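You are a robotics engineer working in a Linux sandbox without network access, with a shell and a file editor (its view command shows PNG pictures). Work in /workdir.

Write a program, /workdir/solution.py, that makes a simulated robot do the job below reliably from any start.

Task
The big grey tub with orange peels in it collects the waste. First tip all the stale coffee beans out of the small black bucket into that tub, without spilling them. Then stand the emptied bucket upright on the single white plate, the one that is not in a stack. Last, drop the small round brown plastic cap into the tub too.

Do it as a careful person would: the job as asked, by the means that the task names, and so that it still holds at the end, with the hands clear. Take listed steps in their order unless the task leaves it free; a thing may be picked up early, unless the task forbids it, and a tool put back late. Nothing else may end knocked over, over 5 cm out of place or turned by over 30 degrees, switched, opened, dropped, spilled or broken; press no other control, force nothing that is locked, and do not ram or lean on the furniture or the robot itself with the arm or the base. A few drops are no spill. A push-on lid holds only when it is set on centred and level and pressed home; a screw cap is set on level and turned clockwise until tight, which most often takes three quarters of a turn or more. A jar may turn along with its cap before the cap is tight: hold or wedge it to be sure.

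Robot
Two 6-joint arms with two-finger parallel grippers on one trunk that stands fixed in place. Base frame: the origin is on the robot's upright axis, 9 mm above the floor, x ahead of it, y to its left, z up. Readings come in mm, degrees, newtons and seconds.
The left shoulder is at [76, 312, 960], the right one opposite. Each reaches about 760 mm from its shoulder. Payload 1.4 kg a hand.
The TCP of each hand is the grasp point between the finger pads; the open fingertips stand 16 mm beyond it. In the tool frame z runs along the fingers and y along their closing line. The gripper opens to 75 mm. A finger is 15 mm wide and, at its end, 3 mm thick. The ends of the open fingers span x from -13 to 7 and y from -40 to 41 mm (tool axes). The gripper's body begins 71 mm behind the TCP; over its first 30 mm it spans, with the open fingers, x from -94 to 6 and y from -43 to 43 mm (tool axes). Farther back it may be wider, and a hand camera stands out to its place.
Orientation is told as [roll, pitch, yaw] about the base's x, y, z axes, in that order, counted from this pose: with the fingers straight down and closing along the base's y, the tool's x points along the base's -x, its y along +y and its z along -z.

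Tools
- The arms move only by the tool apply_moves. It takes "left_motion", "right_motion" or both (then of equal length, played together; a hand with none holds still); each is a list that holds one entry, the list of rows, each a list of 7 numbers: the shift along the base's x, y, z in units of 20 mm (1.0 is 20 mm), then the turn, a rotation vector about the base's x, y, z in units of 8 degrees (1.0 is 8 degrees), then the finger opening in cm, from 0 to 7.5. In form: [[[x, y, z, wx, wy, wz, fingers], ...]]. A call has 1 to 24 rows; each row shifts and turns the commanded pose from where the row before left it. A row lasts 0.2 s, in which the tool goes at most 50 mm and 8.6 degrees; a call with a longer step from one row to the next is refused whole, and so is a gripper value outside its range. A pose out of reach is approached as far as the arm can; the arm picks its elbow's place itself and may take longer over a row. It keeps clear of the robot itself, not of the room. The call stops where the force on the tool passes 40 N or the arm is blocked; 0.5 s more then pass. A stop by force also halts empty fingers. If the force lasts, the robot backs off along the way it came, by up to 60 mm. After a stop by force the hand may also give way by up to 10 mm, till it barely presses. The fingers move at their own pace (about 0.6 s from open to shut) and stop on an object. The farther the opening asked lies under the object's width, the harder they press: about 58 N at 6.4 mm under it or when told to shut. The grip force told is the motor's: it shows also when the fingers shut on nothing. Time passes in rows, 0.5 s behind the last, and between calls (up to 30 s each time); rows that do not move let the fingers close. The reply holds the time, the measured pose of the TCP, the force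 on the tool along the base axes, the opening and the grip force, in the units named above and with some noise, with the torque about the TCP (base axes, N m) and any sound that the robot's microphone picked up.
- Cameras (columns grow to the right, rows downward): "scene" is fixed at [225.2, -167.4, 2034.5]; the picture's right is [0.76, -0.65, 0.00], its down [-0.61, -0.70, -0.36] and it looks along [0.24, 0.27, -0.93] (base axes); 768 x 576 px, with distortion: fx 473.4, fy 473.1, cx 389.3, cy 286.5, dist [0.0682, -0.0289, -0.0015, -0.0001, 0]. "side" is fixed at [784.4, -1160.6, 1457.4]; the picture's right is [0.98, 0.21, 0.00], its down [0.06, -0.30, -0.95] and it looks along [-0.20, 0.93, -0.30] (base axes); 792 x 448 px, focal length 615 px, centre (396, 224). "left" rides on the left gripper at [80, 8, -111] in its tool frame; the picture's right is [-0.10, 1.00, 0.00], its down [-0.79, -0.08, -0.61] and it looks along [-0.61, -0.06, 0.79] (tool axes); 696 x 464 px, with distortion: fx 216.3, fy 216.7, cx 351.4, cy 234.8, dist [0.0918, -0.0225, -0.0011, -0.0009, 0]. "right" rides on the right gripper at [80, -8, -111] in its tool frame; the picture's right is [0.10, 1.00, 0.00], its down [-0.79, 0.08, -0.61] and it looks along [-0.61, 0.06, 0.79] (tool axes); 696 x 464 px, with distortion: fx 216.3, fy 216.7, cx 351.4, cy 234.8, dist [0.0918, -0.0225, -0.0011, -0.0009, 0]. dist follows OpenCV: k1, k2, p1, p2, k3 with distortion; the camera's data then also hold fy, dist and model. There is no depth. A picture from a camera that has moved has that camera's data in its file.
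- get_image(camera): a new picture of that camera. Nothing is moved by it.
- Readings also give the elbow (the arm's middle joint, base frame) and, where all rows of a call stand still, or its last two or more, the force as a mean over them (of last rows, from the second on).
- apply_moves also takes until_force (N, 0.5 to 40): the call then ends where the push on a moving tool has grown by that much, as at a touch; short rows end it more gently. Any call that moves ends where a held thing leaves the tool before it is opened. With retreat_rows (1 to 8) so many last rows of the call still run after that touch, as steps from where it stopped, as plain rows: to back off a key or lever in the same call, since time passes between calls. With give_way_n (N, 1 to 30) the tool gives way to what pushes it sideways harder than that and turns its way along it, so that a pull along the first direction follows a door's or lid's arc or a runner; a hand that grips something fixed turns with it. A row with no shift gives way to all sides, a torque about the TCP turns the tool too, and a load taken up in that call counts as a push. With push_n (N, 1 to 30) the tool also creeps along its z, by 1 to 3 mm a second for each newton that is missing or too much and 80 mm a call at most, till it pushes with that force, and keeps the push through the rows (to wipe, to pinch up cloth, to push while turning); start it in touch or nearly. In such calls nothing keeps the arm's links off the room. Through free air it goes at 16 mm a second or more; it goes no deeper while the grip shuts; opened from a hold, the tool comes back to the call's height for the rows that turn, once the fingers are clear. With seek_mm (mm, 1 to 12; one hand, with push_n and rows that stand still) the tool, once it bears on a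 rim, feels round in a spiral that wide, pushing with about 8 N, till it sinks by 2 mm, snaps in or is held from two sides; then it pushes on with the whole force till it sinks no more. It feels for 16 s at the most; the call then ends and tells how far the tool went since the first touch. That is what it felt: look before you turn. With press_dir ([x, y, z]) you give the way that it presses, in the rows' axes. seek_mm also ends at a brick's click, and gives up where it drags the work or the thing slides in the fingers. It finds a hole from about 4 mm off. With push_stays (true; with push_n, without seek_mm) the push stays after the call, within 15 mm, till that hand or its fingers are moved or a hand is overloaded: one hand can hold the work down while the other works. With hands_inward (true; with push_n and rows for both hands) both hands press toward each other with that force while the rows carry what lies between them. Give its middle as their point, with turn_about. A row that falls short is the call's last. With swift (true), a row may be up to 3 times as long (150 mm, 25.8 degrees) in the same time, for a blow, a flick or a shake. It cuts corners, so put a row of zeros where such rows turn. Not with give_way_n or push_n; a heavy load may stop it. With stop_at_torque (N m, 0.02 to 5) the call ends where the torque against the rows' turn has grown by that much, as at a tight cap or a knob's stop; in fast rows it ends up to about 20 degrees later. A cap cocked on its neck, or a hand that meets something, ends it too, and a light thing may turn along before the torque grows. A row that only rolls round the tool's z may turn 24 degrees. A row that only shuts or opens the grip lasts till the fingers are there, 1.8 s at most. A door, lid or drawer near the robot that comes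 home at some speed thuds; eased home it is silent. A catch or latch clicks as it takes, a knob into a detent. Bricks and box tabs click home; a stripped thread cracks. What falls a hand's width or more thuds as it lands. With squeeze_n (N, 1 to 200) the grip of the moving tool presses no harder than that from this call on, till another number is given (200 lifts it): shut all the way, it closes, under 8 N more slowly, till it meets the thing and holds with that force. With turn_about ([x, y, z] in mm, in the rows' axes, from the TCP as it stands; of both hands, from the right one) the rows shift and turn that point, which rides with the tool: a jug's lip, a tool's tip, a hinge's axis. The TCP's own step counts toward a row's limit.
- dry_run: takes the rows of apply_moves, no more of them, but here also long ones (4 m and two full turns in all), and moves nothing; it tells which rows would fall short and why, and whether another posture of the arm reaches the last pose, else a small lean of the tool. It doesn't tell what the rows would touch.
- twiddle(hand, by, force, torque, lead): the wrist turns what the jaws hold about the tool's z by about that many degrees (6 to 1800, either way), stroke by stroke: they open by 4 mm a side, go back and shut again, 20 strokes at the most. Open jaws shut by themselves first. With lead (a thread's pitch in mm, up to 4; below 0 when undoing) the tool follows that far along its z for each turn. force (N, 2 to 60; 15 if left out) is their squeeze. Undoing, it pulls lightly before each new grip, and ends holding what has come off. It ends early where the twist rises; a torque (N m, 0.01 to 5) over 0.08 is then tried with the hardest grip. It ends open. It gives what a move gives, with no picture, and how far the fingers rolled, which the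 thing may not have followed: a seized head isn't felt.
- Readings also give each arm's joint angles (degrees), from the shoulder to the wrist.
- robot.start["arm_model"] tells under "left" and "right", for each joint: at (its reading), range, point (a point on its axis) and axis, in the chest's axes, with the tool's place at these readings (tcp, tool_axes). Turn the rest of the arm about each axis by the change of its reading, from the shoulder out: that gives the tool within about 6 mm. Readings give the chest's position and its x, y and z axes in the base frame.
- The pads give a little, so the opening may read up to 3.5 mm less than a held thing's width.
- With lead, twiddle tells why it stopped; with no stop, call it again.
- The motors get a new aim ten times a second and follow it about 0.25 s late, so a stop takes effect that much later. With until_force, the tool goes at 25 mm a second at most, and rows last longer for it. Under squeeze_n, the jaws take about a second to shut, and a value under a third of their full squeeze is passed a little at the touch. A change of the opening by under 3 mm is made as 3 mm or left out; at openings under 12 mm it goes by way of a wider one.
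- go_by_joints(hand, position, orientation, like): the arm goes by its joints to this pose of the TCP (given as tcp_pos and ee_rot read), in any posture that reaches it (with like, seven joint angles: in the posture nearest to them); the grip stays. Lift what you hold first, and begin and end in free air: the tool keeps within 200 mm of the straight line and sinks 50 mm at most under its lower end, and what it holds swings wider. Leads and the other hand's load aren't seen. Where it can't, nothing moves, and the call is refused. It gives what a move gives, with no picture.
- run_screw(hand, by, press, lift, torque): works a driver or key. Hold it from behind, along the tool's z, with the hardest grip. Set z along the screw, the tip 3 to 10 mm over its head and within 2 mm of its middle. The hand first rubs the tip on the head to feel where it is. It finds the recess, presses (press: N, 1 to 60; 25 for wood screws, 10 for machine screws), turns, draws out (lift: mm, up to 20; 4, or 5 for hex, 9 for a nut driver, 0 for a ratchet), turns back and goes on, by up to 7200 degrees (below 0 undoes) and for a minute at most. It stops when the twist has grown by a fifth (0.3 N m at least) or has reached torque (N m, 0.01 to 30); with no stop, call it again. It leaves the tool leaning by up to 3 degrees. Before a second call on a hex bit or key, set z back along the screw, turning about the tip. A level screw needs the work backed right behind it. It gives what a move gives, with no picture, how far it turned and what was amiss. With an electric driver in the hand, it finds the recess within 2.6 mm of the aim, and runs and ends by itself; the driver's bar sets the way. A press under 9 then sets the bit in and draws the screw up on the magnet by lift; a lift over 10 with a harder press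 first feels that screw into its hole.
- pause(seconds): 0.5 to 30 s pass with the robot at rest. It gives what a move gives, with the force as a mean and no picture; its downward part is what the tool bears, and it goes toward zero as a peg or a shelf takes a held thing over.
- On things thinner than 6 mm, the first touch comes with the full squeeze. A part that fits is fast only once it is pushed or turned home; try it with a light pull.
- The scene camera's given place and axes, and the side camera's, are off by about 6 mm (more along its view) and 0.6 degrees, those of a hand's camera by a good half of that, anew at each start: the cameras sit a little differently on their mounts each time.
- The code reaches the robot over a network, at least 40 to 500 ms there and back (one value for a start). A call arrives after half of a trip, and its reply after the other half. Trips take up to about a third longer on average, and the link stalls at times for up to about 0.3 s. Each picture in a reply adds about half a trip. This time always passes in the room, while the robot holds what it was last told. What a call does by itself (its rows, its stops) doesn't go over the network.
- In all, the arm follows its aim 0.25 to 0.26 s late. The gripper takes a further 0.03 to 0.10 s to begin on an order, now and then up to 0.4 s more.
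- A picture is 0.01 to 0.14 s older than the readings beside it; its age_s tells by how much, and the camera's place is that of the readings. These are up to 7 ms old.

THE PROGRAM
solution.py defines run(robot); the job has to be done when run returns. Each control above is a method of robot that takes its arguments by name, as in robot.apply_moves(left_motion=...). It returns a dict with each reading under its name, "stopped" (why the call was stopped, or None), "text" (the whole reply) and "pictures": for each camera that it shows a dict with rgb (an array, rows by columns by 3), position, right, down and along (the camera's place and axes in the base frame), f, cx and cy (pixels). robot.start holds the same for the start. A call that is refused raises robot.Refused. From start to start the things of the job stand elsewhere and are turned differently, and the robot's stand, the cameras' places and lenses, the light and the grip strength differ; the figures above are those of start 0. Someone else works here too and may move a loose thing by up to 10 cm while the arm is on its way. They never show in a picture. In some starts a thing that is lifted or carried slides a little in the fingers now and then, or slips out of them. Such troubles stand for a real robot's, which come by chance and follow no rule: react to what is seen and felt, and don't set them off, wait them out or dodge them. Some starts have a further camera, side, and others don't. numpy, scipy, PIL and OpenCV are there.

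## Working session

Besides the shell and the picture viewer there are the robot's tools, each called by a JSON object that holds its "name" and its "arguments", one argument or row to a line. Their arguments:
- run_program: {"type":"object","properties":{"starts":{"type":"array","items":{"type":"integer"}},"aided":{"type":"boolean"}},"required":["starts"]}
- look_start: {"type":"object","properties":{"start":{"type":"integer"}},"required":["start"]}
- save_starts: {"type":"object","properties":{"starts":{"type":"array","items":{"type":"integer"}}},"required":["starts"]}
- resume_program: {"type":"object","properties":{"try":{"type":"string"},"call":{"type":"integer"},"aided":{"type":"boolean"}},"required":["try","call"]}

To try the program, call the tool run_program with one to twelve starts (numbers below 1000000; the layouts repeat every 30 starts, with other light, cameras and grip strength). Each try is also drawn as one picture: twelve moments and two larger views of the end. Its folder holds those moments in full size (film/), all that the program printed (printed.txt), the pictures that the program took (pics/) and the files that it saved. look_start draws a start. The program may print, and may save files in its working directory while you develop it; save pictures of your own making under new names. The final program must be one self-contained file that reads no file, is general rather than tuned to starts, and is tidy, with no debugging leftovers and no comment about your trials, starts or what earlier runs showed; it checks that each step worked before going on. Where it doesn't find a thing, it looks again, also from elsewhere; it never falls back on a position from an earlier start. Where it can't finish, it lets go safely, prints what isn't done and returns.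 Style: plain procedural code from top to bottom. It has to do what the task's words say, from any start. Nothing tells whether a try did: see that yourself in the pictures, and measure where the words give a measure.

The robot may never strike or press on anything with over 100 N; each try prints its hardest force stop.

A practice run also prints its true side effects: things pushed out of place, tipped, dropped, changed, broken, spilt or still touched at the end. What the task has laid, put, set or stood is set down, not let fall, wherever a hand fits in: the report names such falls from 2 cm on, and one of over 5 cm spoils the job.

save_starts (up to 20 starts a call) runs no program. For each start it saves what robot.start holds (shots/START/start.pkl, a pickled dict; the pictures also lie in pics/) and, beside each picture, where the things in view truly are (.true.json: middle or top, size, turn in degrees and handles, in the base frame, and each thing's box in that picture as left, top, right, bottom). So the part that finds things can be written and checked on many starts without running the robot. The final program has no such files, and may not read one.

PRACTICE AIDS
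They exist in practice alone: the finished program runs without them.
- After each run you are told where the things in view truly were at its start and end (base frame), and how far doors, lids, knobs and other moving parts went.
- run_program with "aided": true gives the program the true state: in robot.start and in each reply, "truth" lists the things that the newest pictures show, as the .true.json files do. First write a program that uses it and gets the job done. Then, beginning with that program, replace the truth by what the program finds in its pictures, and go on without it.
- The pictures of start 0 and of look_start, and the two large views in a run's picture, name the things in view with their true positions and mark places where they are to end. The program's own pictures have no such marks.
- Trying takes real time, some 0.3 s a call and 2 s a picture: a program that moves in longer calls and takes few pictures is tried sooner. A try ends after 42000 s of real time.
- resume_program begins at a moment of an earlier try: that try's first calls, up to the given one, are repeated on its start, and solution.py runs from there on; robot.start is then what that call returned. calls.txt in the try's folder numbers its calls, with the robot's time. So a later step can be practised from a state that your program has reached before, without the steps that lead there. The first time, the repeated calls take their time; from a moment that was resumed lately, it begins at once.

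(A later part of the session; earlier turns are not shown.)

{"name": "resume_program", "arguments": {
  "try": "036_start22",
  "call": 43,
  "aided": true
}}

```text
start 22: the program ran to its end; ended at 321 s after 149 calls; force stops 0; side effects: none; picture: runs/037_start22/film.png
truly, at the start (base frame, mm): table bin middle [665.0, -13.0, 945.0], turned 173.0 degrees; bussing tub middle [754.0, 254.0, 966.0], turned 173.0 degrees; breakfast plate middle [556.0, -211.0, 898.0], turned 64.0 degrees; lid middle [542.0, -13.0, 895.0], turned 83.0 degrees; clean bench third drawer middle [644.0, -109.0, 753.0], slid to 0.0 (shut 0.0, open 350.0); squeezed orange peel middle [661.0, 275.0, 905.0], turned -107.0 degrees; water-spotted glass middle [763.0, -389.0, 930.0], turned 83.0 degrees; juice glass middle [773.0, -299.0, 930.0], turned 83.0 degrees; clean bench fourth drawer middle [581.0, -656.0, 753.0], slid to 0.0 (shut 0.0, open 350.0); clean bench second drawer middle [708.0, 437.0, 753.0], slid to 0.0 (shut 0.0, open 350.0)
truly, at the end (base frame, mm): table bin middle [548.0, -209.0, 954.0], turned -165.0 degrees; bussing tub middle [754.0, 254.0, 966.0], turned 173.0 degrees; breakfast plate middle [556.0, -211.0, 898.0], turned 64.0 degrees; lid middle [806.0, 291.0, 903.0], turned 158.0 degrees
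truly, parts that move: clean bench third drawer slides from 0 (shut) to 350 (open) mm: 0 at the start, 0 to 0 on the way, 0 at the end; clean bench fourth drawer slides from 0 (shut) to 350 (open) mm: 0 at the start, 0 to 0 on the way, 0 at the end; clean bench second drawer slides from 0 (shut) to 350 (open) mm: 0 at the start, 0 to 0 on the way, 0 at the end; glass polisher switch turns from -11 (shut) to 11 (open) degrees: -11 at the start, -11 to -11 on the way, -11 at the end
Done.
```

```bash
cd /workdir && grep -v "^found \(plate\|cap\|tub\)\|   down\|  pic" runs/037_start22/log.txt | head -50 | cut -c1-140
```

```text
found bucket [708. -16. 998.] [('tub', 0.79), ('bucket', 0.74)]
specks 264.0
plan right (np.float64(8.66647437779628), 72)
  mv 78.6 right [ 549.8 -109.5 1115.1] err [-0.5 -3.7  4.8] [ 0.4 -0.6  0.1] F [-6.3, -3.3, -5.0] w 44.3 [ 24  23  61  43 102   9]
fit 1 bucket right [ 704.1  -10.8 1019. ] moved [-3.9  5.2 21. ] tilt [-2.4  2.4] match 0.69
  mv 82.3 right [ 696.2  -75.4 1074.7] err [-0.9  2.2  2. ] [ 0.2  0.  -0.2] F [6.9, 3.6, 2.4] w 44.3 [ 22  48  43  18 103   5]
fit 2 bucket right [ 702.4  -14.4 1016.8] moved [-1.7 -3.6 -2.3] tilt [-3.4  2.9] match 0.63
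  mv 84.4 right [ 704.3  -80.2 1027.1] err [ 2.  -0.  -7.4] [-0.3  0.4 -0.2] F [12.3, 5.5, 2.7] w 44.3 [ 22  48  53   8 102   4]
fit 3 bucket right [ 698.6  -12.5 1014. ] moved [-3.7  1.9 -2.7] tilt [-3.2  2.4] match 0.60
  mv 86.0 right [ 714.2  -76.5 1041.6] err [-2.1 -0.9  9.9] [ 0.4 -1.1 -0. ] F [-3.3, -1.0, 0.6] w 44.3 [ 22  52  45  10 102   4]
  mv 86.8 right [ 717.3  -75.2 1029.3] err [ 1.   0.4 -2.4] [-0.2  0.4 -0.1] F [-13.0, -5.2, -3.2] w 44.3 [ 22  54  43  12 102   4]
  mv 87.6 right [ 718.6  -74.9 1022.1] err [ 0.3  0.4 -2.6] [-0.1  0.2 -0.1] F [5.2, 2.6, 1.7] w 44.3 [ 22  54  44  10 102   4]
   ease [ 0.3  0.4 12.4]
   ease [ 0.2 -0.2  2.7]
   ease [0.4 0.2 3.1]
   ease [-0.2 -0.1 -3.1]
again [708. -16. 998.] [708. -16. 998.] ('bucket', 0.6959021091461182) [-9.4  3.5 16. ]
  fingers right 0 13.7 54.7 [ 717.2  -76.  1006.5]
  mv 93.0 right [ 716.9  -76.4 1008.9] err [ -0.3  -0.4 -26.3] [-1.1  2.8  0.1] F [8.5, 2.6, 0.7] w 13.7 [ 22  54  46  10 102   3]
  mv 94.5 right [ 717.8  -76.9 1031.5] err [ 0.6 -0.9 -3.7] [-0.8  0.8  0.2] F [5.6, 3.2, -2.3] w 13.7 [ 22  53  45  10 102   3]
fit 4 bucket right [ 692.3  -13.  1040.3] moved [-6.4  0.5  2.4] tilt [-7.6  1.2] match 0.48
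fit 5 bucket right [ 692.2  -13.1 1040.3] moved [-6.5  0.4  2.4] tilt [-7.7  1.3] match 0.48
fit 6 bucket right [ 692.3  -12.9 1040.3] moved [-6.5  0.6  2.4] tilt [-7.7  1.3] match 0.48
hold right [ -5.1  67.  -17.5] up [-91.   2. -42.] depth 25.6 w 13.7
  mv 97.9 right [ 649.9  -77.8 1066.5] err [ 2.7 -2.6 10.1] [ 0.2 -1.4 -0.6] F [0.3, 0.1, -2.9] w 13.7 [ 24  35  65  11 102   3]
  mv 99.0 right [ 643.8  -76.2 1043.5] err [-3.4 -1.  -2.9] [-0.2  0.6 -0.1] F [-5.6, -2.0, -4.0] w 13.7 [ 24  35  69   9 101   3]
  mv 100.0 right [ 643.4  -75.6 1030. ] err [-0.8  0.3  1.4] [-0.1  0.4  0.2] F [6.1, 0.7, 0.2] w 13.7 [ 24  35  72   6 101   3]
  mv 101.4 right [ 643.5  -75.7 1017.8] err [-0.7  0.2  3.2] [ 0.2 -0.3  0.2] F [5.0, 1.9, -0.3] w 13.7 [ 24  35  76   1 101   3]
  fingers right 34 33.5 0.0 [ 646.1  -74.5 1008.6]
  mv 111.8 right [ 568.6  -90.5 1149.6] err [5.6 1.8 6. ] [ 0.7 -1.1  0.4] F [5.8, 1.8, 1.0] w 33.5 [ 26  16  76  16 103   4]
  mv 118.1 right [ 235.9 -512.5 1166.5] err [-4.1  2.   6.5] [-0.1 -0.2  0.1] F [-0.5, 2.2, -4.0] w 33.5 [-51 -21  87  65  89   0]
found bucket [630. -20. 998.] [('tub', 0.8), ('bucket', 0.73)]
plan left (np.float64(-44.31000707091613), 57)
  mv 128.0 left [ 516.8    2.3 1115.6] err [-0.2  2.9  5.3] [-0.7 -0.5  0.7] F [-9.1, 5.6, -6.3] w 43.9 [30 28 53 45 79 -8]
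fit 7 bucket left [ 627.    -7.2 1003.4] moved [-3.  12.8  5.4] tilt [-1.9 -0.4] match 0.79
  mv 130.9 left [ 566.4  -38.1 1046.9] err [-1.4  2.2 -1.2] [ 0.5  0.5 -0.2] F [-9.1, 6.0, -3.3] w 43.9 [31 40 51 34 79 -8]
fit 8 bucket left [ 623.1   -9.7 1004.3] moved [-3.9 -2.5  0.9] tilt [-1.6 -0.8] match 0.73
  mv 133.1 left [ 571.2  -49.3 1018.6] err [ 2.3 -1.6  5.5] [-0.3 -0.8 -0.5] F [2.7, -0.5, 2.0] w 43.9 [32 40 58 24 79 -7]
fit 9 bucket left [ 622.8  -10.  1003. ] moved [-0.3 -0.3 -1.3] tilt [-0.6 -1.3] match 0.64
  mv 134.8 left [ 580.4  -60.2 1007.5] err [-1.2  0.4 -4.2] [-0.1 -0.2 -0.1] F [-8.5, 6.1, -3.1] w 43.9 [32 45 53 26 80 -7]
  mv 135.6 left [ 584.   -62.8 1005.5] err [ 1.  -0.8  0.8] [0.  0.1 0.2] F [-7.5, 4.8, -2.1] w 43.9 [33 47 49 28 80 -6]
   ease [ 1.  -0.8 15.8]
   ease [ 0.5 -0.3 12.8]
   ease [ 0.5 -0.5  8.4]
   ease [-0.3  0.3 -0.7]
again [632. -20. 998.] [630. -20. 998.] ('bucket', 0.6730202436447144) [-7.2 10.   5. ]
  fingers left 0 5.8 54.4 [585.3 -62.5 990. ]
  mv 140.8 left [581.5 -61.6 993.4] err [ -3.8   0.9 -23.2] [1.6 2.8 0.3] F [5.3, -2.9, -0.9] w 5.8 [33 46 54 24 80 -6]
  mv 142.0 left [ 580.8  -62.  1004.1] err [ -4.5   0.5 -12.5] [ 0.6  2.3 -0.1] F [2.4, -2.1, -2.0] w 5.8 [32 45 54 24 80 -6]
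  mv 143.0 left [ 584.9  -62.9 1016.4] err [-0.4 -0.4 -0.2] [-0.3  0.4 -0.2] F [-1.0, 0.3, -4.5] w 5.8 [32 44 53 23 80 -6]
```

```bash
cd /workdir && ls && wc -l src/*.py && cat build.py && cat ed.py
```

```text
build.py
crop.py
dbg1.py
e1.py
e2.py
e3.py
e4.py
e5.py
e6.py
e7.py
ed.py
exp1.py
exp2.py
exp3.py
fits.py
hack_cap.txt
hack_far.txt
inside.py
kin0.py
lib0.py
mont.py
ortho.py
pics
runs
sheet.py
shots
solution.py
solution_v25.py
solution_v26.py
solution_v28.py
solution_v29.py
src
src_bak2
src_bak3
src_bak4
src_bak5
start0
stray.py
summ.py
t_b2.py
t_b3.py
t_b4.py
t_cap.py
t_capfar.py
t_capfar2.py
t_capm.py
t_cl.py
t_drop.py
t_far.py
t_fit.py
t_in.py
t_lean.py
t_look.py
t_look2.py
t_moved.py
t_ov.py
t_plan.py
t_plate.py
t_prof.py
t_scene.py
t_side.py
t_start.py
t_view.py
tab.py
util.py
v
   88 src/a_head.py
  167 src/b_scene.py
   80 src/c_hand.py
  223 src/d_plan.py
  247 src/e_move.py
  322 src/f_job.py
   40 src/z_dev.py
 1167 total
import glob,sys
final=len(sys.argv)>1
s=''.join(open(f).read() for f in sorted(glob.glob('src/*.py')) if not(final and 'z_dev' in f))
if final: s=''.join(l for l in s.splitlines(True) if '# DEV' not in l)
open('solution.py','w').write(s)
import re
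def sub(path, a, b):
    path='src/'+path; s=open(path).read(); assert s.count(a)==1,(path,a,s.count(a)); open(path,'w').write(s.replace(a,b))
def func(path, name, new):
    path='src/'+path; s=open(path).read()
    i=s.index('def %s('%name); m=re.search(r'\n\n\n(?=\S)', s[i:]); j=i+m.start()+1 if m else len(s)
    open(path,'w').write(s[:i]+new.strip('\n')+'\n'+s[j:])
```

```bash
cd /workdir && cat src/f_job.py
```

```text
# ---------------------------------------------------------------- handling the bucket

def check_hold(job, hand, least_depth):
    depth = sight_hold(job, hand)
    if depth < least_depth:
        raise Trouble("the bucket has slid toward the fingertips")
    return depth


def compare_views(job, hand, rim):
    """Seen by both cameras, the standing bucket shows how a hand's readings are shifted against the scene."""
    seen = find_bucket(take_picture(job, "scene"), WORKTOP, job.bucket)
    print("again", seen, job.bucket, LOG[-1], rim - job.bucket)  # DEV
    if seen is not None:
        job.bucket = min(job.bucket, seen, key=lambda place: apart(place, rim))
    job.shift[hand] = np.clip(rim - job.bucket, -35, 35)


def approach_bucket(job, hand, heading, lean):
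    """Bring the open fingers down astride the bucket's wall by the hand's camera; returns its rim and axes."""
    rim, axes = job.bucket + job.shift[hand], np.eye(3)
    job.opening[hand] = OPEN_FOR_WALL
    reach_out(job, hand, wall_way(rim, heading, lean)[0])
    for stage, spread, least_match in ((1, 22, 0.42), (2, 10, 0.38), (3, 6, 0.33)):
        expected = rim
        rim, axes = sight_bucket(job, hand, rim, axes, spread, 3.5, least_match)
        if apart(rim, expected) > 12 + 1.3 * spread:
            compare_views(job, hand, rim)
            raise Trouble("the bucket is no longer where it was")
        # A slight tilt is an error of this hand's readings; a greater one means that the bucket is propped up.
        propped = tilt_of(axes) > 9
        way = wall_way(rim, heading, lean, axes if propped else np.eye(3))
        settle(job, hand, way[stage], 9, 15)
    settle(job, hand, way[-2], 7, 15)
    ease_down(job, hand, way[-1])
    if not propped:
        job.plumb[hand] = axes[:, 2] @ turn("z", heading)
    return rim, axes


def pick_bucket(job, hand):
    """Pinch the bucket's wall and lift it a little; returns the depth of the pinch."""
    plan = plan_wall_grip(job, hand, job.bucket)
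    if plan is None:
        raise Trouble(f"the {hand} hand does not get at the bucket")
    print("plan", hand, plan)  # DEV
    rim, axes = approach_bucket(job, hand, *plan)
    compare_views(job, hand, rim)
    set_fingers(job, hand, 0, squeeze_n=200)
    if not 1.5 < width_of(job, hand) < 18:
        raise Trouble("the fingers do not shut cleanly on the bucket's wall")
    tcp, tool = job.pickup = pose_of(job, hand)
    job.load[hand], job.hold = "bucket", ((rim - tcp) @ tool, tool.T @ axes)
    settle(job, hand, carried(hand, job.pickup, job.hold, rim[2] - BUCKET_HEIGHT + 25), 10, 8)
    return check_hold(job, hand, 12)


def standing_pose(job, hand, place):
    """Pose that stands the held bucket at a place. It can always go back the way it was picked up."""
    pose = plan_standing(job, hand, place)
    if pose is None and apart(place, job.bucket) > 1:
        raise Trouble(f"the {hand} hand does not reach the bucket's place")
    return pose or job.pickup


def hover(job, hand, place):
    """Carry the bucket at its present height to above a place, then down to just over it."""
    pose = standing_pose(job, hand, place)
    low = place[2] + job.shift[hand][2] - BUCKET_HEIGHT + 40
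    high = max(bucket_points(pose_of(job, hand), job.hold)[:, 2].min(), low + 10)
    way = [carried(hand, pose, job.hold, height) for height in np.arange(high, low, -60)]
    move(job, hand, [carried(hand, pose_of(job, hand), job.hold, high)] + way, 18, 4)
    settle(job, hand, carried(hand, pose, job.hold, low), 6)


def stand_bucket(job, hand, place):
    """Set the hovering bucket down, let go and draw back. The soft arm slides it a little forward as it bears."""
    touch_down(job, hand, raised(standing_pose(job, hand, place), 3, 0))
    set_fingers(job, hand, 34)
    job.load[hand], job.bucket = None, place
    pose = pose_of(job, hand)
    move(job, hand, [raised(pose, 22, 60), raised(pose, 85, 135)], 15)


def set_aside(job, hand, taker):
    """Stand the held bucket on the worktop, within reach of the hand that takes it next."""
    place = free_place(job, hand, taker)
    hover(job, hand, place)
    stand_bucket(job, hand, place)


def fetch_bucket(job, hand):
    """Pick up the bucket; where it stands too far off for a deep pinch, it is first brought nearer."""
    other = "right" if hand == "left" else "left"
    lean, other_lean = ((plan_wall_grip(job, h, job.bucket) or (0, 90))[1] for h in (hand, other))
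    bringer = other if other_lean < lean - 5 else hand
    if lean > (64 if bringer == other else 67):
        pick_bucket(job, bringer)
        set_aside(job, bringer, hand)
        park(job, bringer)
        survey(job)
    return pick_bucket(job, hand)


# ---------------------------------------------------------------- handling the cap

def check_cap_held(job, hand):
    if not 12 < width_of(job, hand) < 46:
        raise Trouble("the cap is not in the fingers")


def pick_cap(job, hand):
    """Grip the cap gently and lift it above the tub's rim."""
    way = plan_cap_way(job, hand, job.cap)
    if way is None:
        raise Trouble(f"the {hand} hand does not get at the cap")
    print("cap plan", hand, way[2][0], way[2][1][:, 2] * 100)  # DEV
    job.opening[hand] = OPEN_FOR_CAP
    reach_out(job, hand, way[0])
    for spread, back, up in ((12, 20, 55), (6, 0, 30)):
        settle(job, hand, raised(way[2], back, up), 6, 20)
        top = raised(way[2], -CAP_AHEAD, 0)[0]
        miss = sight_cap(job, hand, top, spread) - top
        way = [(tcp + miss, axes) for tcp, axes in way]
    touch_down(job, hand, way[2])
    set_fingers(job, hand, 0, squeeze_n=20)
    check_cap_held(job, hand)
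    job.load[hand], job.cap_way = "cap", way
    for pose in way[1::-1]:
        move(job, hand, [pose], 20)
        check_cap_held(job, hand)


def release_cap(job, hand):
    """Open the fingers, and shake them till they shut on nothing: the light cap can cling to a pad."""
    for _ in range(4):
        if width_of(job, hand) < 8:
            break
        set_fingers(job, hand, OPEN_FOR_CAP)
        shake(job, hand)
        job.reading = job.robot.pause(seconds=3)
        dev_reply(job, hand)  # DEV
        set_fingers(job, hand, 0)
    else:
        raise Trouble("the cap does not leave the fingers")
    set_fingers(job, hand, OPEN_FOR_WALL)
    job.load[hand], job.cap_dropped = None, over_tub(job, hand, 0)


def lay_cap(job, hand, way):
    """Set the cap down on the worktop and lift the fingers off it."""
    move(job, hand, way[:2], 15)
    touch_down(job, hand, way[2])
    set_fingers(job, hand, OPEN_FOR_CAP)
    settle(job, hand, raised(pose_of(job, hand), 0, 35), 8)
    release_cap(job, hand)


def fetch_cap(job):
    """Pick up the cap with the left hand; where that has no room for it, the right hand first lays it clear."""
    if plan_cap_way(job, "left", job.cap, [0]) is None and plan_cap_way(job, "right", job.cap):
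        way = plan_cap_rest(job)
        pick_cap(job, "right")
        lay_cap(job, "right", way)
        park(job, "right")
        look_again(job, ["cap"])
    pick_cap(job, "left")


# ---------------------------------------------------------------- the job

def tip_beans(job):
    """Empty the bucket over the tub and stand it where the right hand can take it."""
    least_depth = np.clip(fetch_bucket(job, "left") - 8, 12, 19)
    height = job.tub["rim"][2] + job.shift["left"][2] + 40
    lifted = pose_of(job, "left")
    move(job, "left", [carried("left", lifted, job.hold, h) for h in (height - 110, height - 55, height)], 20, 4)
    check_hold(job, "left", least_depth)
    note_things(job, take_picture(job, "scene"), ["tub"])
    move(job, "left", plan_tipping(job)[:1], 20, 4)
    check_hold(job, "left", least_depth)
    upright, *tilted = plan_tipping(job)
    way_back = [upright]
    try:
        for pose in tilted:
            move(job, "left", [pose], 10, 2.5)
            way_back.insert(0, raised(pose, 0, 10))
        shake(job, "left")
        job.tipped = tilt_of(pose_of(job, "left")[1] @ job.hold[1]) > 120
        print("tilt", tilt_of(pose_of(job, "left")[1] @ job.hold[1]))  # DEV
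    finally:
        move(job, "left", way_back, 20, 5)
    settle(job, "left", upright, 10, 20)
    sight_hold(job, "left")
    note_things(job, take_picture(job, "scene"), ["plate", "cap"])
    set_aside(job, "left", "right")


def bucket_to_plate(job):
    """Stand the bucket on the plate, once the scene camera shows it hovering over the plate's middle."""
    fetch_bucket(job, "right")
    place = np.append(job.plate[:2], WORKTOP + PLATE_FLOOR + BUCKET_HEIGHT)
    for _ in range(3):
        hover(job, "right", place)
        sight_hold(job, "right")
        picture = take_picture(job, "scene")
        tcp, axes = pose_of(job, "right")
        rim = tcp + axes @ job.hold[0] - job.shift["right"]
        seen_rim = find_bucket(picture, rim[2] - BUCKET_HEIGHT, rim)
        print("hover rim", rim, seen_rim, LOG[-1])  # DEV
        if seen_rim is not None and apart(seen_rim, rim) < 45:
            job.shift["right"] += rim - seen_rim
        seen_plate = find_plate(picture, WORKTOP, job.plate, rim)
        dev_found(job, "plate", seen_plate)  # DEV
        if seen_plate is not None:
            job.plate, place[:2] = seen_plate, seen_plate[:2]
        if apart(place, rim) < 15:
            break
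    stand_bucket(job, "right", place)


def drop_cap(job):
    """Carry the cap into the tub and let it go there."""
    fetch_cap(job)
    note_things(job, take_picture(job, "scene"), ["tub"])
    above, inside = plan_drop(job, "left")
    move(job, "left", [above], 22)
    move(job, "left", [inside], 14)
    release_cap(job, "left")
    take_picture(job, "left")  # DEV
    move(job, "left", [above])


def clear_hands(job):
    """Put down what is held, open both hands and take them out of the way."""
    for hand in ARM_BASE:
        holding = width_of(job, hand) > 1.5
        if job.load[hand] == "bucket" and holding:
            set_aside(job, hand, hand)
        elif job.load[hand] == "cap" and holding and not over_tub(job, hand, 50):
            lay_cap(job, hand, job.cap_way)
        elif job.load[hand] == "cap":
            release_cap(job, hand)
        job.load[hand] = None
        if job.opening[hand] < 30:
            set_fingers(job, hand, np.clip(width_of(job, hand) + 25, OPEN_FOR_WALL, 75))
        park(job, hand)


def let_go(job, hand):
    """Last resort for a hand that is still loaded: lower it where it is till it bears, and open it."""
    with suppress(Trouble):
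        send(job, hand, [np.append(-10 * UP, np.zeros(3))] * 24, until_force=20)
    with suppress(Trouble):
        set_fingers(job, hand, min(width_of(job, hand) + 30, 75))
        park(job, hand)


def steps_done(job):
    """How many of the three steps hold, as seen with the hands out of the way."""
    picture = survey(job)
    specks = speckled_area(picture, job.tub)
    print("specks", specks)  # DEV
    if job.bare_tub is None:
        job.bare_tub = specks
    job.beans_seen |= job.tipped and specks > job.bare_tub + 1500
    if not job.beans_seen:
        return 0
    # The bucket may hide the plate that it stands on.
    if "plate" in job.unseen and apart(job.plate, job.bucket) > 35:
        look_again(job, ["plate"])
    on_plate = find_bucket(picture, WORKTOP + PLATE_FLOOR, job.plate)
    print("onplate", on_plate, job.plate)  # DEV
    if on_plate is None or apart(on_plate, job.plate) > (35 if job.cap_dropped else 18):
        return 1
    if "cap" in job.unseen and job.cap_dropped:
        return 3
    if "cap" in job.unseen:
        look_again(job, ["cap"])
    return 2


def take_stock(job):
    """Clear the hands and count the steps that hold; None if that fails time and again."""
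    for _ in range(4):
        try:
            clear_hands(job)
            return steps_done(job)
        except Trouble as trouble:
            print("Setback:", trouble)
    return None


def run(robot):
    job = SimpleNamespace(
        robot=robot, reading=robot.start,
        # For each hand: the opening asked of it, what it holds, and its readings' shift and tilt against the scene.
        opening=dict.fromkeys(ARM_BASE, OPEN_FOR_WALL), load=dict.fromkeys(ARM_BASE),
        shift={hand: np.zeros(3) for hand in ARM_BASE}, plumb=dict.fromkeys(ARM_BASE, UP),
        # How the bucket sits in the fingers, and the poses in which bucket and cap were picked up.
        hold=None, pickup=None, cap_way=None,
        # Where the things were last seen, and what has been achieved.
        tub=None, bucket=None, plate=None, cap=None, glasses=None, unseen=[],
        bare_tub=None, tipped=False, beans_seen=False, cap_dropped=False)
    steps = (tip_beans, bucket_to_plate, drop_cap)
    open_points = ("the beans are not in the tub", "the bucket is not on the plate", "the cap is not in the tub")
    done, attempts = 0, [0, 0, 0]
    while (stock := take_stock(job)) is not None:
        done = stock
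        if done == len(steps) or attempts[done] == ATTEMPTS_PER_STEP:
            break
        attempts[done] += 1
        try:
            steps[done](job)
        except Trouble as trouble:
            print("Setback:", trouble)
    for hand in ARM_BASE:
        if job.load[hand]:
            let_go(job, hand)
    print("Not done: " + "; ".join(open_points[done:]) if done < len(steps) else "Done.")
```

```bash
cd /workdir && cat src/a_head.py src/b_scene.py src/c_hand.py
```

```text
"""Tip the beans from the bucket into the tub, stand the bucket on the plate, drop the cap into the tub.

The left arm pours and drops the cap; the right arm stands the bucket on the plate. The bucket is
wider than the gripper, so a hand pinches the wall of its collar. Lengths are in mm, angles in degrees.
"""
from contextlib import suppress
from itertools import product
from types import SimpleNamespace

import cv2
import numpy as np
from scipy.spatial.transform import Rotation

UP = np.array([0.0, 0.0, 1.0])
FINGERS_DOWN = np.diag([-1.0, 1.0, -1.0])
ARM_BASE = {"left": np.array([60.0, 300.0, 960.0]), "right": np.array([60.0, -300.0, 960.0])}
UPPER_ARM, FOREARM = 264.0, 252.3

# The worktop's nominal height only seeds the search; each hand measures it with its own camera.
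WORKTOP = 880.0
BUCKET_RADIUS, BUCKET_HEIGHT = 71.0, 118.0
TUB_HALF, TUB_HEIGHT = np.array([230.0, 180.0]), 160.0
PLATE_HALF, PLATE_HEIGHT, PLATE_FLOOR = np.array([98.0, 93.0]), 22.0, 8.0
CAP_RADIUS, CAP_HEIGHT = 19.5, 18.0

# Round things: each wall from (radius, height) to (radius, height), and the radii of the top's edges.
BUCKET = {"walls": (((71.0, -2.0), (70.6, -39.3)), ((58.5, -40.0), (44.0, -117.0))), "top": (70.2, 65.3)}
CAP = {"walls": (((18.8, -1.0), (18.8, -17.5)),), "top": (18.3,)}

ATTEMPTS_PER_STEP = 6
OPEN_FOR_WALL, OPEN_FOR_CAP = 44.0, 68.0
# How far the middle of the gripped cap's top lies ahead of the TCP.
CAP_AHEAD = 4.0
# Headings of a hand at the bucket, counted from the arm's line to it, the best first.
SWINGS = (-15, -25, -5, -35, 5, -45, 15)
# Wrist pitch, yaw and roll that swing the bucket under the hand till its mouth faces down.
TIPPING = ((-10, 10, -30), (-15, 20, -60), (-10, 30, -88), (0, 38, -103), (18, 50, -104), (36, 60, -104))


class Trouble(Exception):
    """A step that cannot be carried out."""


# ---------------------------------------------------------------- geometry

def turn(axes, degrees):
    return Rotation.from_euler(axes, degrees, degrees=True).as_matrix()


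def spin(vector):
    return Rotation.from_rotvec(vector, degrees=True).as_matrix()


def unit(v):
    return v / (np.linalg.norm(v, axis=-1, keepdims=True) + 1e-9)


def apart(a, b):
    """Distance as seen from above."""
    return np.linalg.norm(np.asarray(a)[..., :2] - np.asarray(b)[..., :2], axis=-1)


def bearing(v):
    return np.degrees(np.arctan2(v[1], v[0]))


def tilt_of(axes):
    return np.degrees(np.arccos(np.clip(axes[2, 2], -1, 1)))


def ring(count):
    """Unit vectors round a level circle."""
    angle = np.arange(count) * 2 * np.pi / count
    return np.stack([np.cos(angle), np.sin(angle), np.zeros(count)], axis=1)


def project(picture, points):
    """Pixels at which a camera sees these points."""
    rel = np.asarray(points, float) - picture["position"]
    depth = np.maximum(rel @ picture["along"], 1.0)
    x, y = rel @ picture["right"] / depth, rel @ picture["down"] / depth
    k1, k2, p1, p2, _ = picture.get("dist", np.zeros(5))
    r2 = np.minimum(x * x + y * y, 4.0)
    gain = 1 + k1 * r2 + k2 * r2 * r2
    u = x * gain + 2 * p1 * x * y + p2 * (r2 + 2 * x * x)
    v = y * gain + 2 * p2 * x * y + p1 * (r2 + 2 * y * y)
    return np.stack([picture["cx"] + picture["f"] * u,
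                     picture["cy"] + picture.get("fy", picture["f"]) * v], axis=-1)


# ---------------------------------------------------------------- the scene camera

def top_view(picture, height, step):
    """The picture redrawn on a level plane: colours, the plane's points, and which of them are in view."""
    x, y = np.meshgrid(np.arange(200, 1050, step), np.arange(-700, 800, step), indexing="ij")
    points = np.stack([x, y, np.full(x.shape, height)], axis=-1)
    pixels = project(picture, points).astype(np.float32)
    rgb = cv2.remap(picture["rgb"].astype(np.float32), pixels, None, cv2.INTER_LINEAR,
                    borderMode=cv2.BORDER_REPLICATE)
    return rgb, points, in_view(picture, pixels)


def in_view(picture, pixels):
    rows, columns = picture["rgb"].shape[:2]
    return np.all((pixels > 2) & (pixels < [columns - 3, rows - 3]), axis=-1)


def sight_line(picture, points, height):
    """Where the camera's lines of sight to these points pass this height."""
    sight = picture["position"] - points
    return points + sight * (height - points[..., 2:]) / sight[..., 2:]


def lightness(rgb):
    return np.log(rgb.astype(np.float32).mean(axis=2) + 20)


def edge_field(image, blur, faint):
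    """Direction in which the image rises, of length near 1 on any edge that is more than faint."""
    field = np.stack(np.gradient(cv2.GaussianBlur(image, (0, 0), blur)), axis=-1)
    return field / np.sqrt((field ** 2).sum(axis=-1, keepdims=True) + faint ** 2)


def correlate(image, offsets, weights):
    """At each pixel, the weighted mean of the image over these offsets."""
    cells = np.round(offsets).astype(int)
    reach = np.abs(cells).max()
    kernel = np.zeros((2 * reach + 1, 2 * reach + 1), np.float32)
    np.add.at(kernel, tuple((cells + reach).T), weights / len(cells))
    return cv2.filter2D(image.astype(np.float32), -1, kernel, borderType=cv2.BORDER_CONSTANT)


def round_match(field, offsets):
    """How well each pixel is the middle of a round outline that is brighter outside than inside."""
    normals = unit(offsets)
    return sum(correlate(field[..., i], offsets, normals[:, i]) for i in range(2))


def disc_mean(image, radius):
    kernel = cv2.getStructuringElement(cv2.MORPH_ELLIPSE, (2 * int(radius) + 1,) * 2).astype(np.float32)
    return cv2.filter2D(image.astype(np.float32), -1, kernel / kernel.sum())


def peak(score, points, near=None):
    """The best score and its place, within the distance that a thing may have been moved from near."""
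    if near is not None:
        score = score * (apart(points, near) < 135)
    cell = np.unravel_index(np.argmax(score), score.shape)
    return float(score[cell]), points[cell]


def balanced(rgb):
    """Colours with the camera's cast taken out."""
    lit = rgb[(rgb.mean(axis=2) > 40) & (rgb.max(axis=2) < 240)].astype(np.float32)
    return rgb / np.median(lit / lit.mean(axis=1, keepdims=True), axis=0)


def warmth(rgb):
    """0 for grey, rising toward 1 for brown and orange."""
    red, _, blue = np.moveaxis(cv2.GaussianBlur(balanced(rgb), (0, 0), 0.8), 2, 0)
    return (red - blue) / (red + blue + 30)


def find_bucket(picture, floor, near=None):
    """Middle of the rim of the upright bucket that stands at this height."""
    rgb, points, seen = top_view(picture, floor + BUCKET_HEIGHT, 2.0)
    field = edge_field(lightness(rgb), 1.0, 0.04) * seen[..., None]
    circle = ring(180)[:, :2]
    outline = sum(round_match(field, circle * radius / 2.0) for radius in (BUCKET_RADIUS, BUCKET_RADIUS - 7)) / 2
    grey = rgb.mean(axis=2)
    inside, around = disc_mean(grey, 25), correlate(grey, circle * 48, np.ones(len(circle)))
    score, place = peak(outline * (inside < 0.7 * around), points, near)
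    LOG.append(("bucket", score))  # DEV
    return place if score > (0.58 if near is None else 0.4) else None


def find_plate(picture, floor, near, bucket):
    """Middle of the white plate whose outline has its true size on the worktop, as no stack's top has."""
    rgb, points, seen = top_view(picture, floor + PLATE_HEIGHT, 2.0)
    if bucket is not None:
        for height in bucket[2] - np.array([0, 20, 40]):
            seen &= apart(sight_line(picture, points, height), bucket) > BUCKET_RADIUS + 8
    field = edge_field(lightness(rgb), 1.0, 0.05) * seen[..., None]
    oval = ring(240) * [*PLATE_HALF / 2.0, 0]
    outline = np.max([-round_match(field, (oval @ turn("z", yaw))[:, :2]) for yaw in range(0, 180, 20)], axis=0)
    score, place = peak(outline, points, near)
    LOG.append(("plate", score))  # DEV
    return place if score > 0.3 else None


def find_tub(picture, floor):
    """Middle of the rim and yaw of the bluish grey tub that has orange peel on its floor."""
    rgb, points, seen = top_view(picture, floor + 20, 3.0)
    orange = (warmth(rgb) > 0.5) & (rgb[..., 0] > 100) & seen
    peel = points[cv2.morphologyEx(orange.astype(np.uint8), cv2.MORPH_OPEN, np.ones((3, 3), np.uint8)) > 0]
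    if len(peel) < 100:
        return None
    peel = peel[apart(peel, np.median(peel, axis=0)) < 190][:, :2]
    rgb, points, seen = top_view(picture, floor + TUB_HEIGHT, 3.0)
    shade = edge_field(lightness(rgb), 0.8, 0.04) * seen[..., None]
    tint = edge_field(np.minimum(warmth(rgb), 0.06), 0.8, 0.006) * seen[..., None]
    run_along = np.linspace(-0.9, 0.9, 100)
    best_score, best = 0.25, None
    for yaw in np.arange(-90, 90, 1.5):
        axes = turn("z", yaw)[:2, :2].T
        low, high = np.percentile(peel @ axes.T, [4, 96], axis=0)
        middles = points[..., :2] @ axes.T
        holds_peel = np.all((middles > high - TUB_HALF + 75) & (middles < low + TUB_HALF - 75), axis=-1)
        if not holds_peel.any():
            continue
        outline = 0
        for i, sign in ((0, 1), (0, -1), (1, 1), (1, -1)):
            outward = sign * axes[i].astype(np.float32)
            side = outward * (TUB_HALF[i] - 1) + np.outer(run_along, axes[1 - i]) * TUB_HALF[1 - i]
            brighter, warmer = shade @ outward, tint @ outward
            evidence = np.maximum(np.maximum(brighter, -0.8 * brighter), warmer) ** 3
            # The far side counts less, since a shelf's edge may hide it and pass for it.
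            outline = outline + correlate(evidence, side / 3.0, np.full(100, 0.25 - 0.17 * outward[0]))
        score, place = peak(cv2.GaussianBlur(outline, (0, 0), 1.0) * holds_peel, points)
        if score > best_score:
            best_score, best = score, {"rim": place, "yaw": yaw}
    LOG.append(("tub", best_score))  # DEV
    return best


def tub_gap(tub, points):
    """How far points lie outside the tub's rim as seen from above; negative inside it."""
    beyond = np.abs((points - tub["rim"]) @ turn("z", tub["yaw"]))[..., :2] - TUB_HALF
    return np.linalg.norm(np.maximum(beyond, 0), axis=-1) + np.minimum(beyond.max(axis=-1), 0)


def find_cap(picture, floor, tub):
    """Middle of the small brown spot outside the tub."""
    rgb, points, seen = top_view(picture, floor + 0.7 * CAP_HEIGHT, 2.0)
    warm = warmth(rgb) * seen * (tub_gap(tub, sight_line(picture, points, floor + TUB_HEIGHT)) > 0)
    around = correlate(np.maximum(warm, 0), ring(60)[:, :2] * (CAP_RADIUS + 10) / 2.0, np.ones(60))
    score, place = peak(disc_mean(warm, CAP_RADIUS / 2.0) - 2 * around, points)
    LOG.append(("cap", score))  # DEV
    return place if score > 0.12 else None


def speckled_area(picture, tub):
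    """Square millimetres of the tub's floor that are covered by small dark specks."""
    rgb, points, seen = top_view(picture, WORKTOP + 5, 2.0)
    specks = cv2.morphologyEx(cv2.GaussianBlur(lightness(rgb), (0, 0), 0.8), cv2.MORPH_BLACKHAT, np.ones((15, 15)))
    peel = cv2.dilate(((warmth(rgb) > 0.4) & (rgb[..., 0] > 100)).astype(np.uint8), np.ones((9, 9), np.uint8))
    return 4.0 * np.sum((specks > 0.2) & (peel == 0) & (tub_gap(tub, points) < -75) & seen)


def find_glasses(picture, floor):
    """Points at which there is green glass."""
    rgb, points, seen = top_view(picture, floor + 70, 4.0)
    red, green, blue = np.moveaxis(cv2.GaussianBlur(balanced(rgb), (0, 0), 1.5), 2, 0)
    tinted = ((green - red) / (green + red + 30) > 0.03) & (green > blue) & seen
    return points[cv2.morphologyEx(tinted.astype(np.uint8), cv2.MORPH_OPEN, np.ones((4, 4), np.uint8)) > 0]


# ---------------------------------------------------------------- the hand cameras

def visible_edges(shape, eye):
    """Points on the visible edges of a round thing, with each edge's direction and its way outward.

    The thing's origin is the middle of its top; eye is the camera's place in the thing's axes.
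    """
    radial = ring(72)
    tangent = np.cross(UP, radial)
    edges = []
    for index, ((r_top, z_top), (r_foot, z_foot)) in enumerate(shape["walls"]):
        r_eye = r_top + (eye[2] - z_top) * (r_top - r_foot) / (z_top - z_foot)
        facing = radial @ eye > r_eye
        circles = [(r_foot, z_foot, facing)]
        if index == 0:
            circles += [(r, 0.0, (facing & (r == shape["top"][0])) | (eye[2] > 8)) for r in shape["top"]]
        edges += [np.stack([radial * r + z * UP, tangent, radial], axis=1)[shown] for r, z, shown in circles]
        for side in (-1, 1):
            out = turn("z", bearing(eye) + side * np.degrees(np.arccos(min(r_eye / np.hypot(*eye[:2]), 1))))[:, 0]
            top, foot = out * r_top + z_top * UP, out * r_foot + z_foot * UP
            edges.append([[point, unit(top - foot), out] for point in np.linspace(top, foot, 14)[1:-1]])
    edges = np.concatenate(edges)
    points, (r_brim, z_brim) = edges[:, 0], shape["walls"][0][1]
    share = (z_brim - points[:, 2]) / (eye[2] - points[:, 2] + 1e-9)
    under_brim = (points[:, 2] < z_brim) & (eye[2] > z_brim)
    return edges[~(under_brim & (apart(points + share[:, None] * (eye - points), UP) < r_brim))]


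def clear_of_gripper(picture, tcp, axes, opening):
    """Mask of the pixels in a hand's picture that show neither its fingers nor its body."""
    mask = np.zeros(picture["rgb"].shape[:2], np.uint8)
    mask[3:-3, 3:-3] = 1
    parts = [[(x, y, z) for x in (-94, 7) for y in (-45, 45) for z in (-58, -110)]]
    for side in (-1, 1):
        corners = ((7, -1, 17), (7, 5, 17), (-7, -1, 17), (8, -1, -62), (8, 26, -62), (8, 26, -48), (-90, -1, -55))
        parts.append([(x, side * (opening / 2 + y), z) for x, y, z in corners])
    for part in parts:
        pixels = project(picture, tcp + np.array(part) @ axes.T).astype(np.int32)
        cv2.fillConvexPoly(mask, cv2.convexHull(pixels), 0)
    return cv2.erode(mask, np.ones((5, 5), np.uint8)) > 0


def fit_outline(picture, field, usable, shape, top, axes, spread, tilt_spread):
    """Pose of a round thing whose edges best match the picture's, searched round a guess.

    Returns the middle of its top, its axes and the match from 0 to 1.
    """
    directions = ring(24)[:, :2].astype(np.float32)
    rising = np.moveaxis(field @ directions.T, 2, 0)
    evidence = np.maximum(rising, -0.9 * rising) ** 5 * usable
    last_pixel = np.array(usable.shape[::-1]) - 1
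    rng = np.random.default_rng(0)
    scale = np.array([spread] * 3 + [tilt_spread] * 2)
    poses = rng.normal(size=(6000, 5))
    for blur in (5.0, 3.0, 1.6, 0.8):
        square = np.ones((2 * int(blur) + 1,) * 2)
        widened = [cv2.dilate(cv2.GaussianBlur(image, (0, 0), 0.5 + blur / 4), square) for image in evidence]
        maps = np.stack([cv2.GaussianBlur(image, (0, 0), blur) for image in widened])
        for _ in range(5):
            tops = top + poses[:, :3] * spread
            turns = axes @ spin(np.pad(poses[:, 3:] * tilt_spread, ((0, 0), (0, 1))))
            middle, middle_axes = tops.mean(axis=0), turns.mean(axis=0)
            edges = visible_edges(shape, (picture["position"] - middle) @ middle_axes)
            points, runs, outs = np.moveaxis(edges @ middle_axes.T, 1, 0)
            pixels = project(picture, middle + points)
            normal = (project(picture, middle + points + runs) - pixels)[:, ::-1] * [1, -1]
            normal *= np.sign(((project(picture, middle + points + outs) - pixels) * normal).sum(axis=1))[:, None]
            bins = np.argmax(normal[:, ::-1] @ directions.T, axis=1)
            pixels = project(picture, tops[:, None] + edges[:, 0] @ turns.transpose(0, 2, 1))
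            u, v = np.moveaxis(np.clip(np.round(pixels), 0, last_pixel).astype(int), 2, 0)
            shown = usable[v, u]
            match = (maps[bins, v, u] * shown).sum(axis=1) / np.maximum(shown.sum(axis=1), 0.7 * len(edges))
            order = np.argsort(0.002 * (poses ** 2).sum(axis=1) - match)[:60]
            best = poses[order]
            poses = np.vstack([best, rng.choice(best, 700) + rng.multivariate_normal(
                np.zeros(5), 0.3 * np.cov(best.T) + np.diag((0.15 * blur / scale) ** 2), 700)])
    LOG.append(("fit", match[order[0]], pixels[order[0]], shown[order[0]]))  # DEV
    return tops[order[:20]].mean(axis=0), turns[order[0]], match[order[0]]
```

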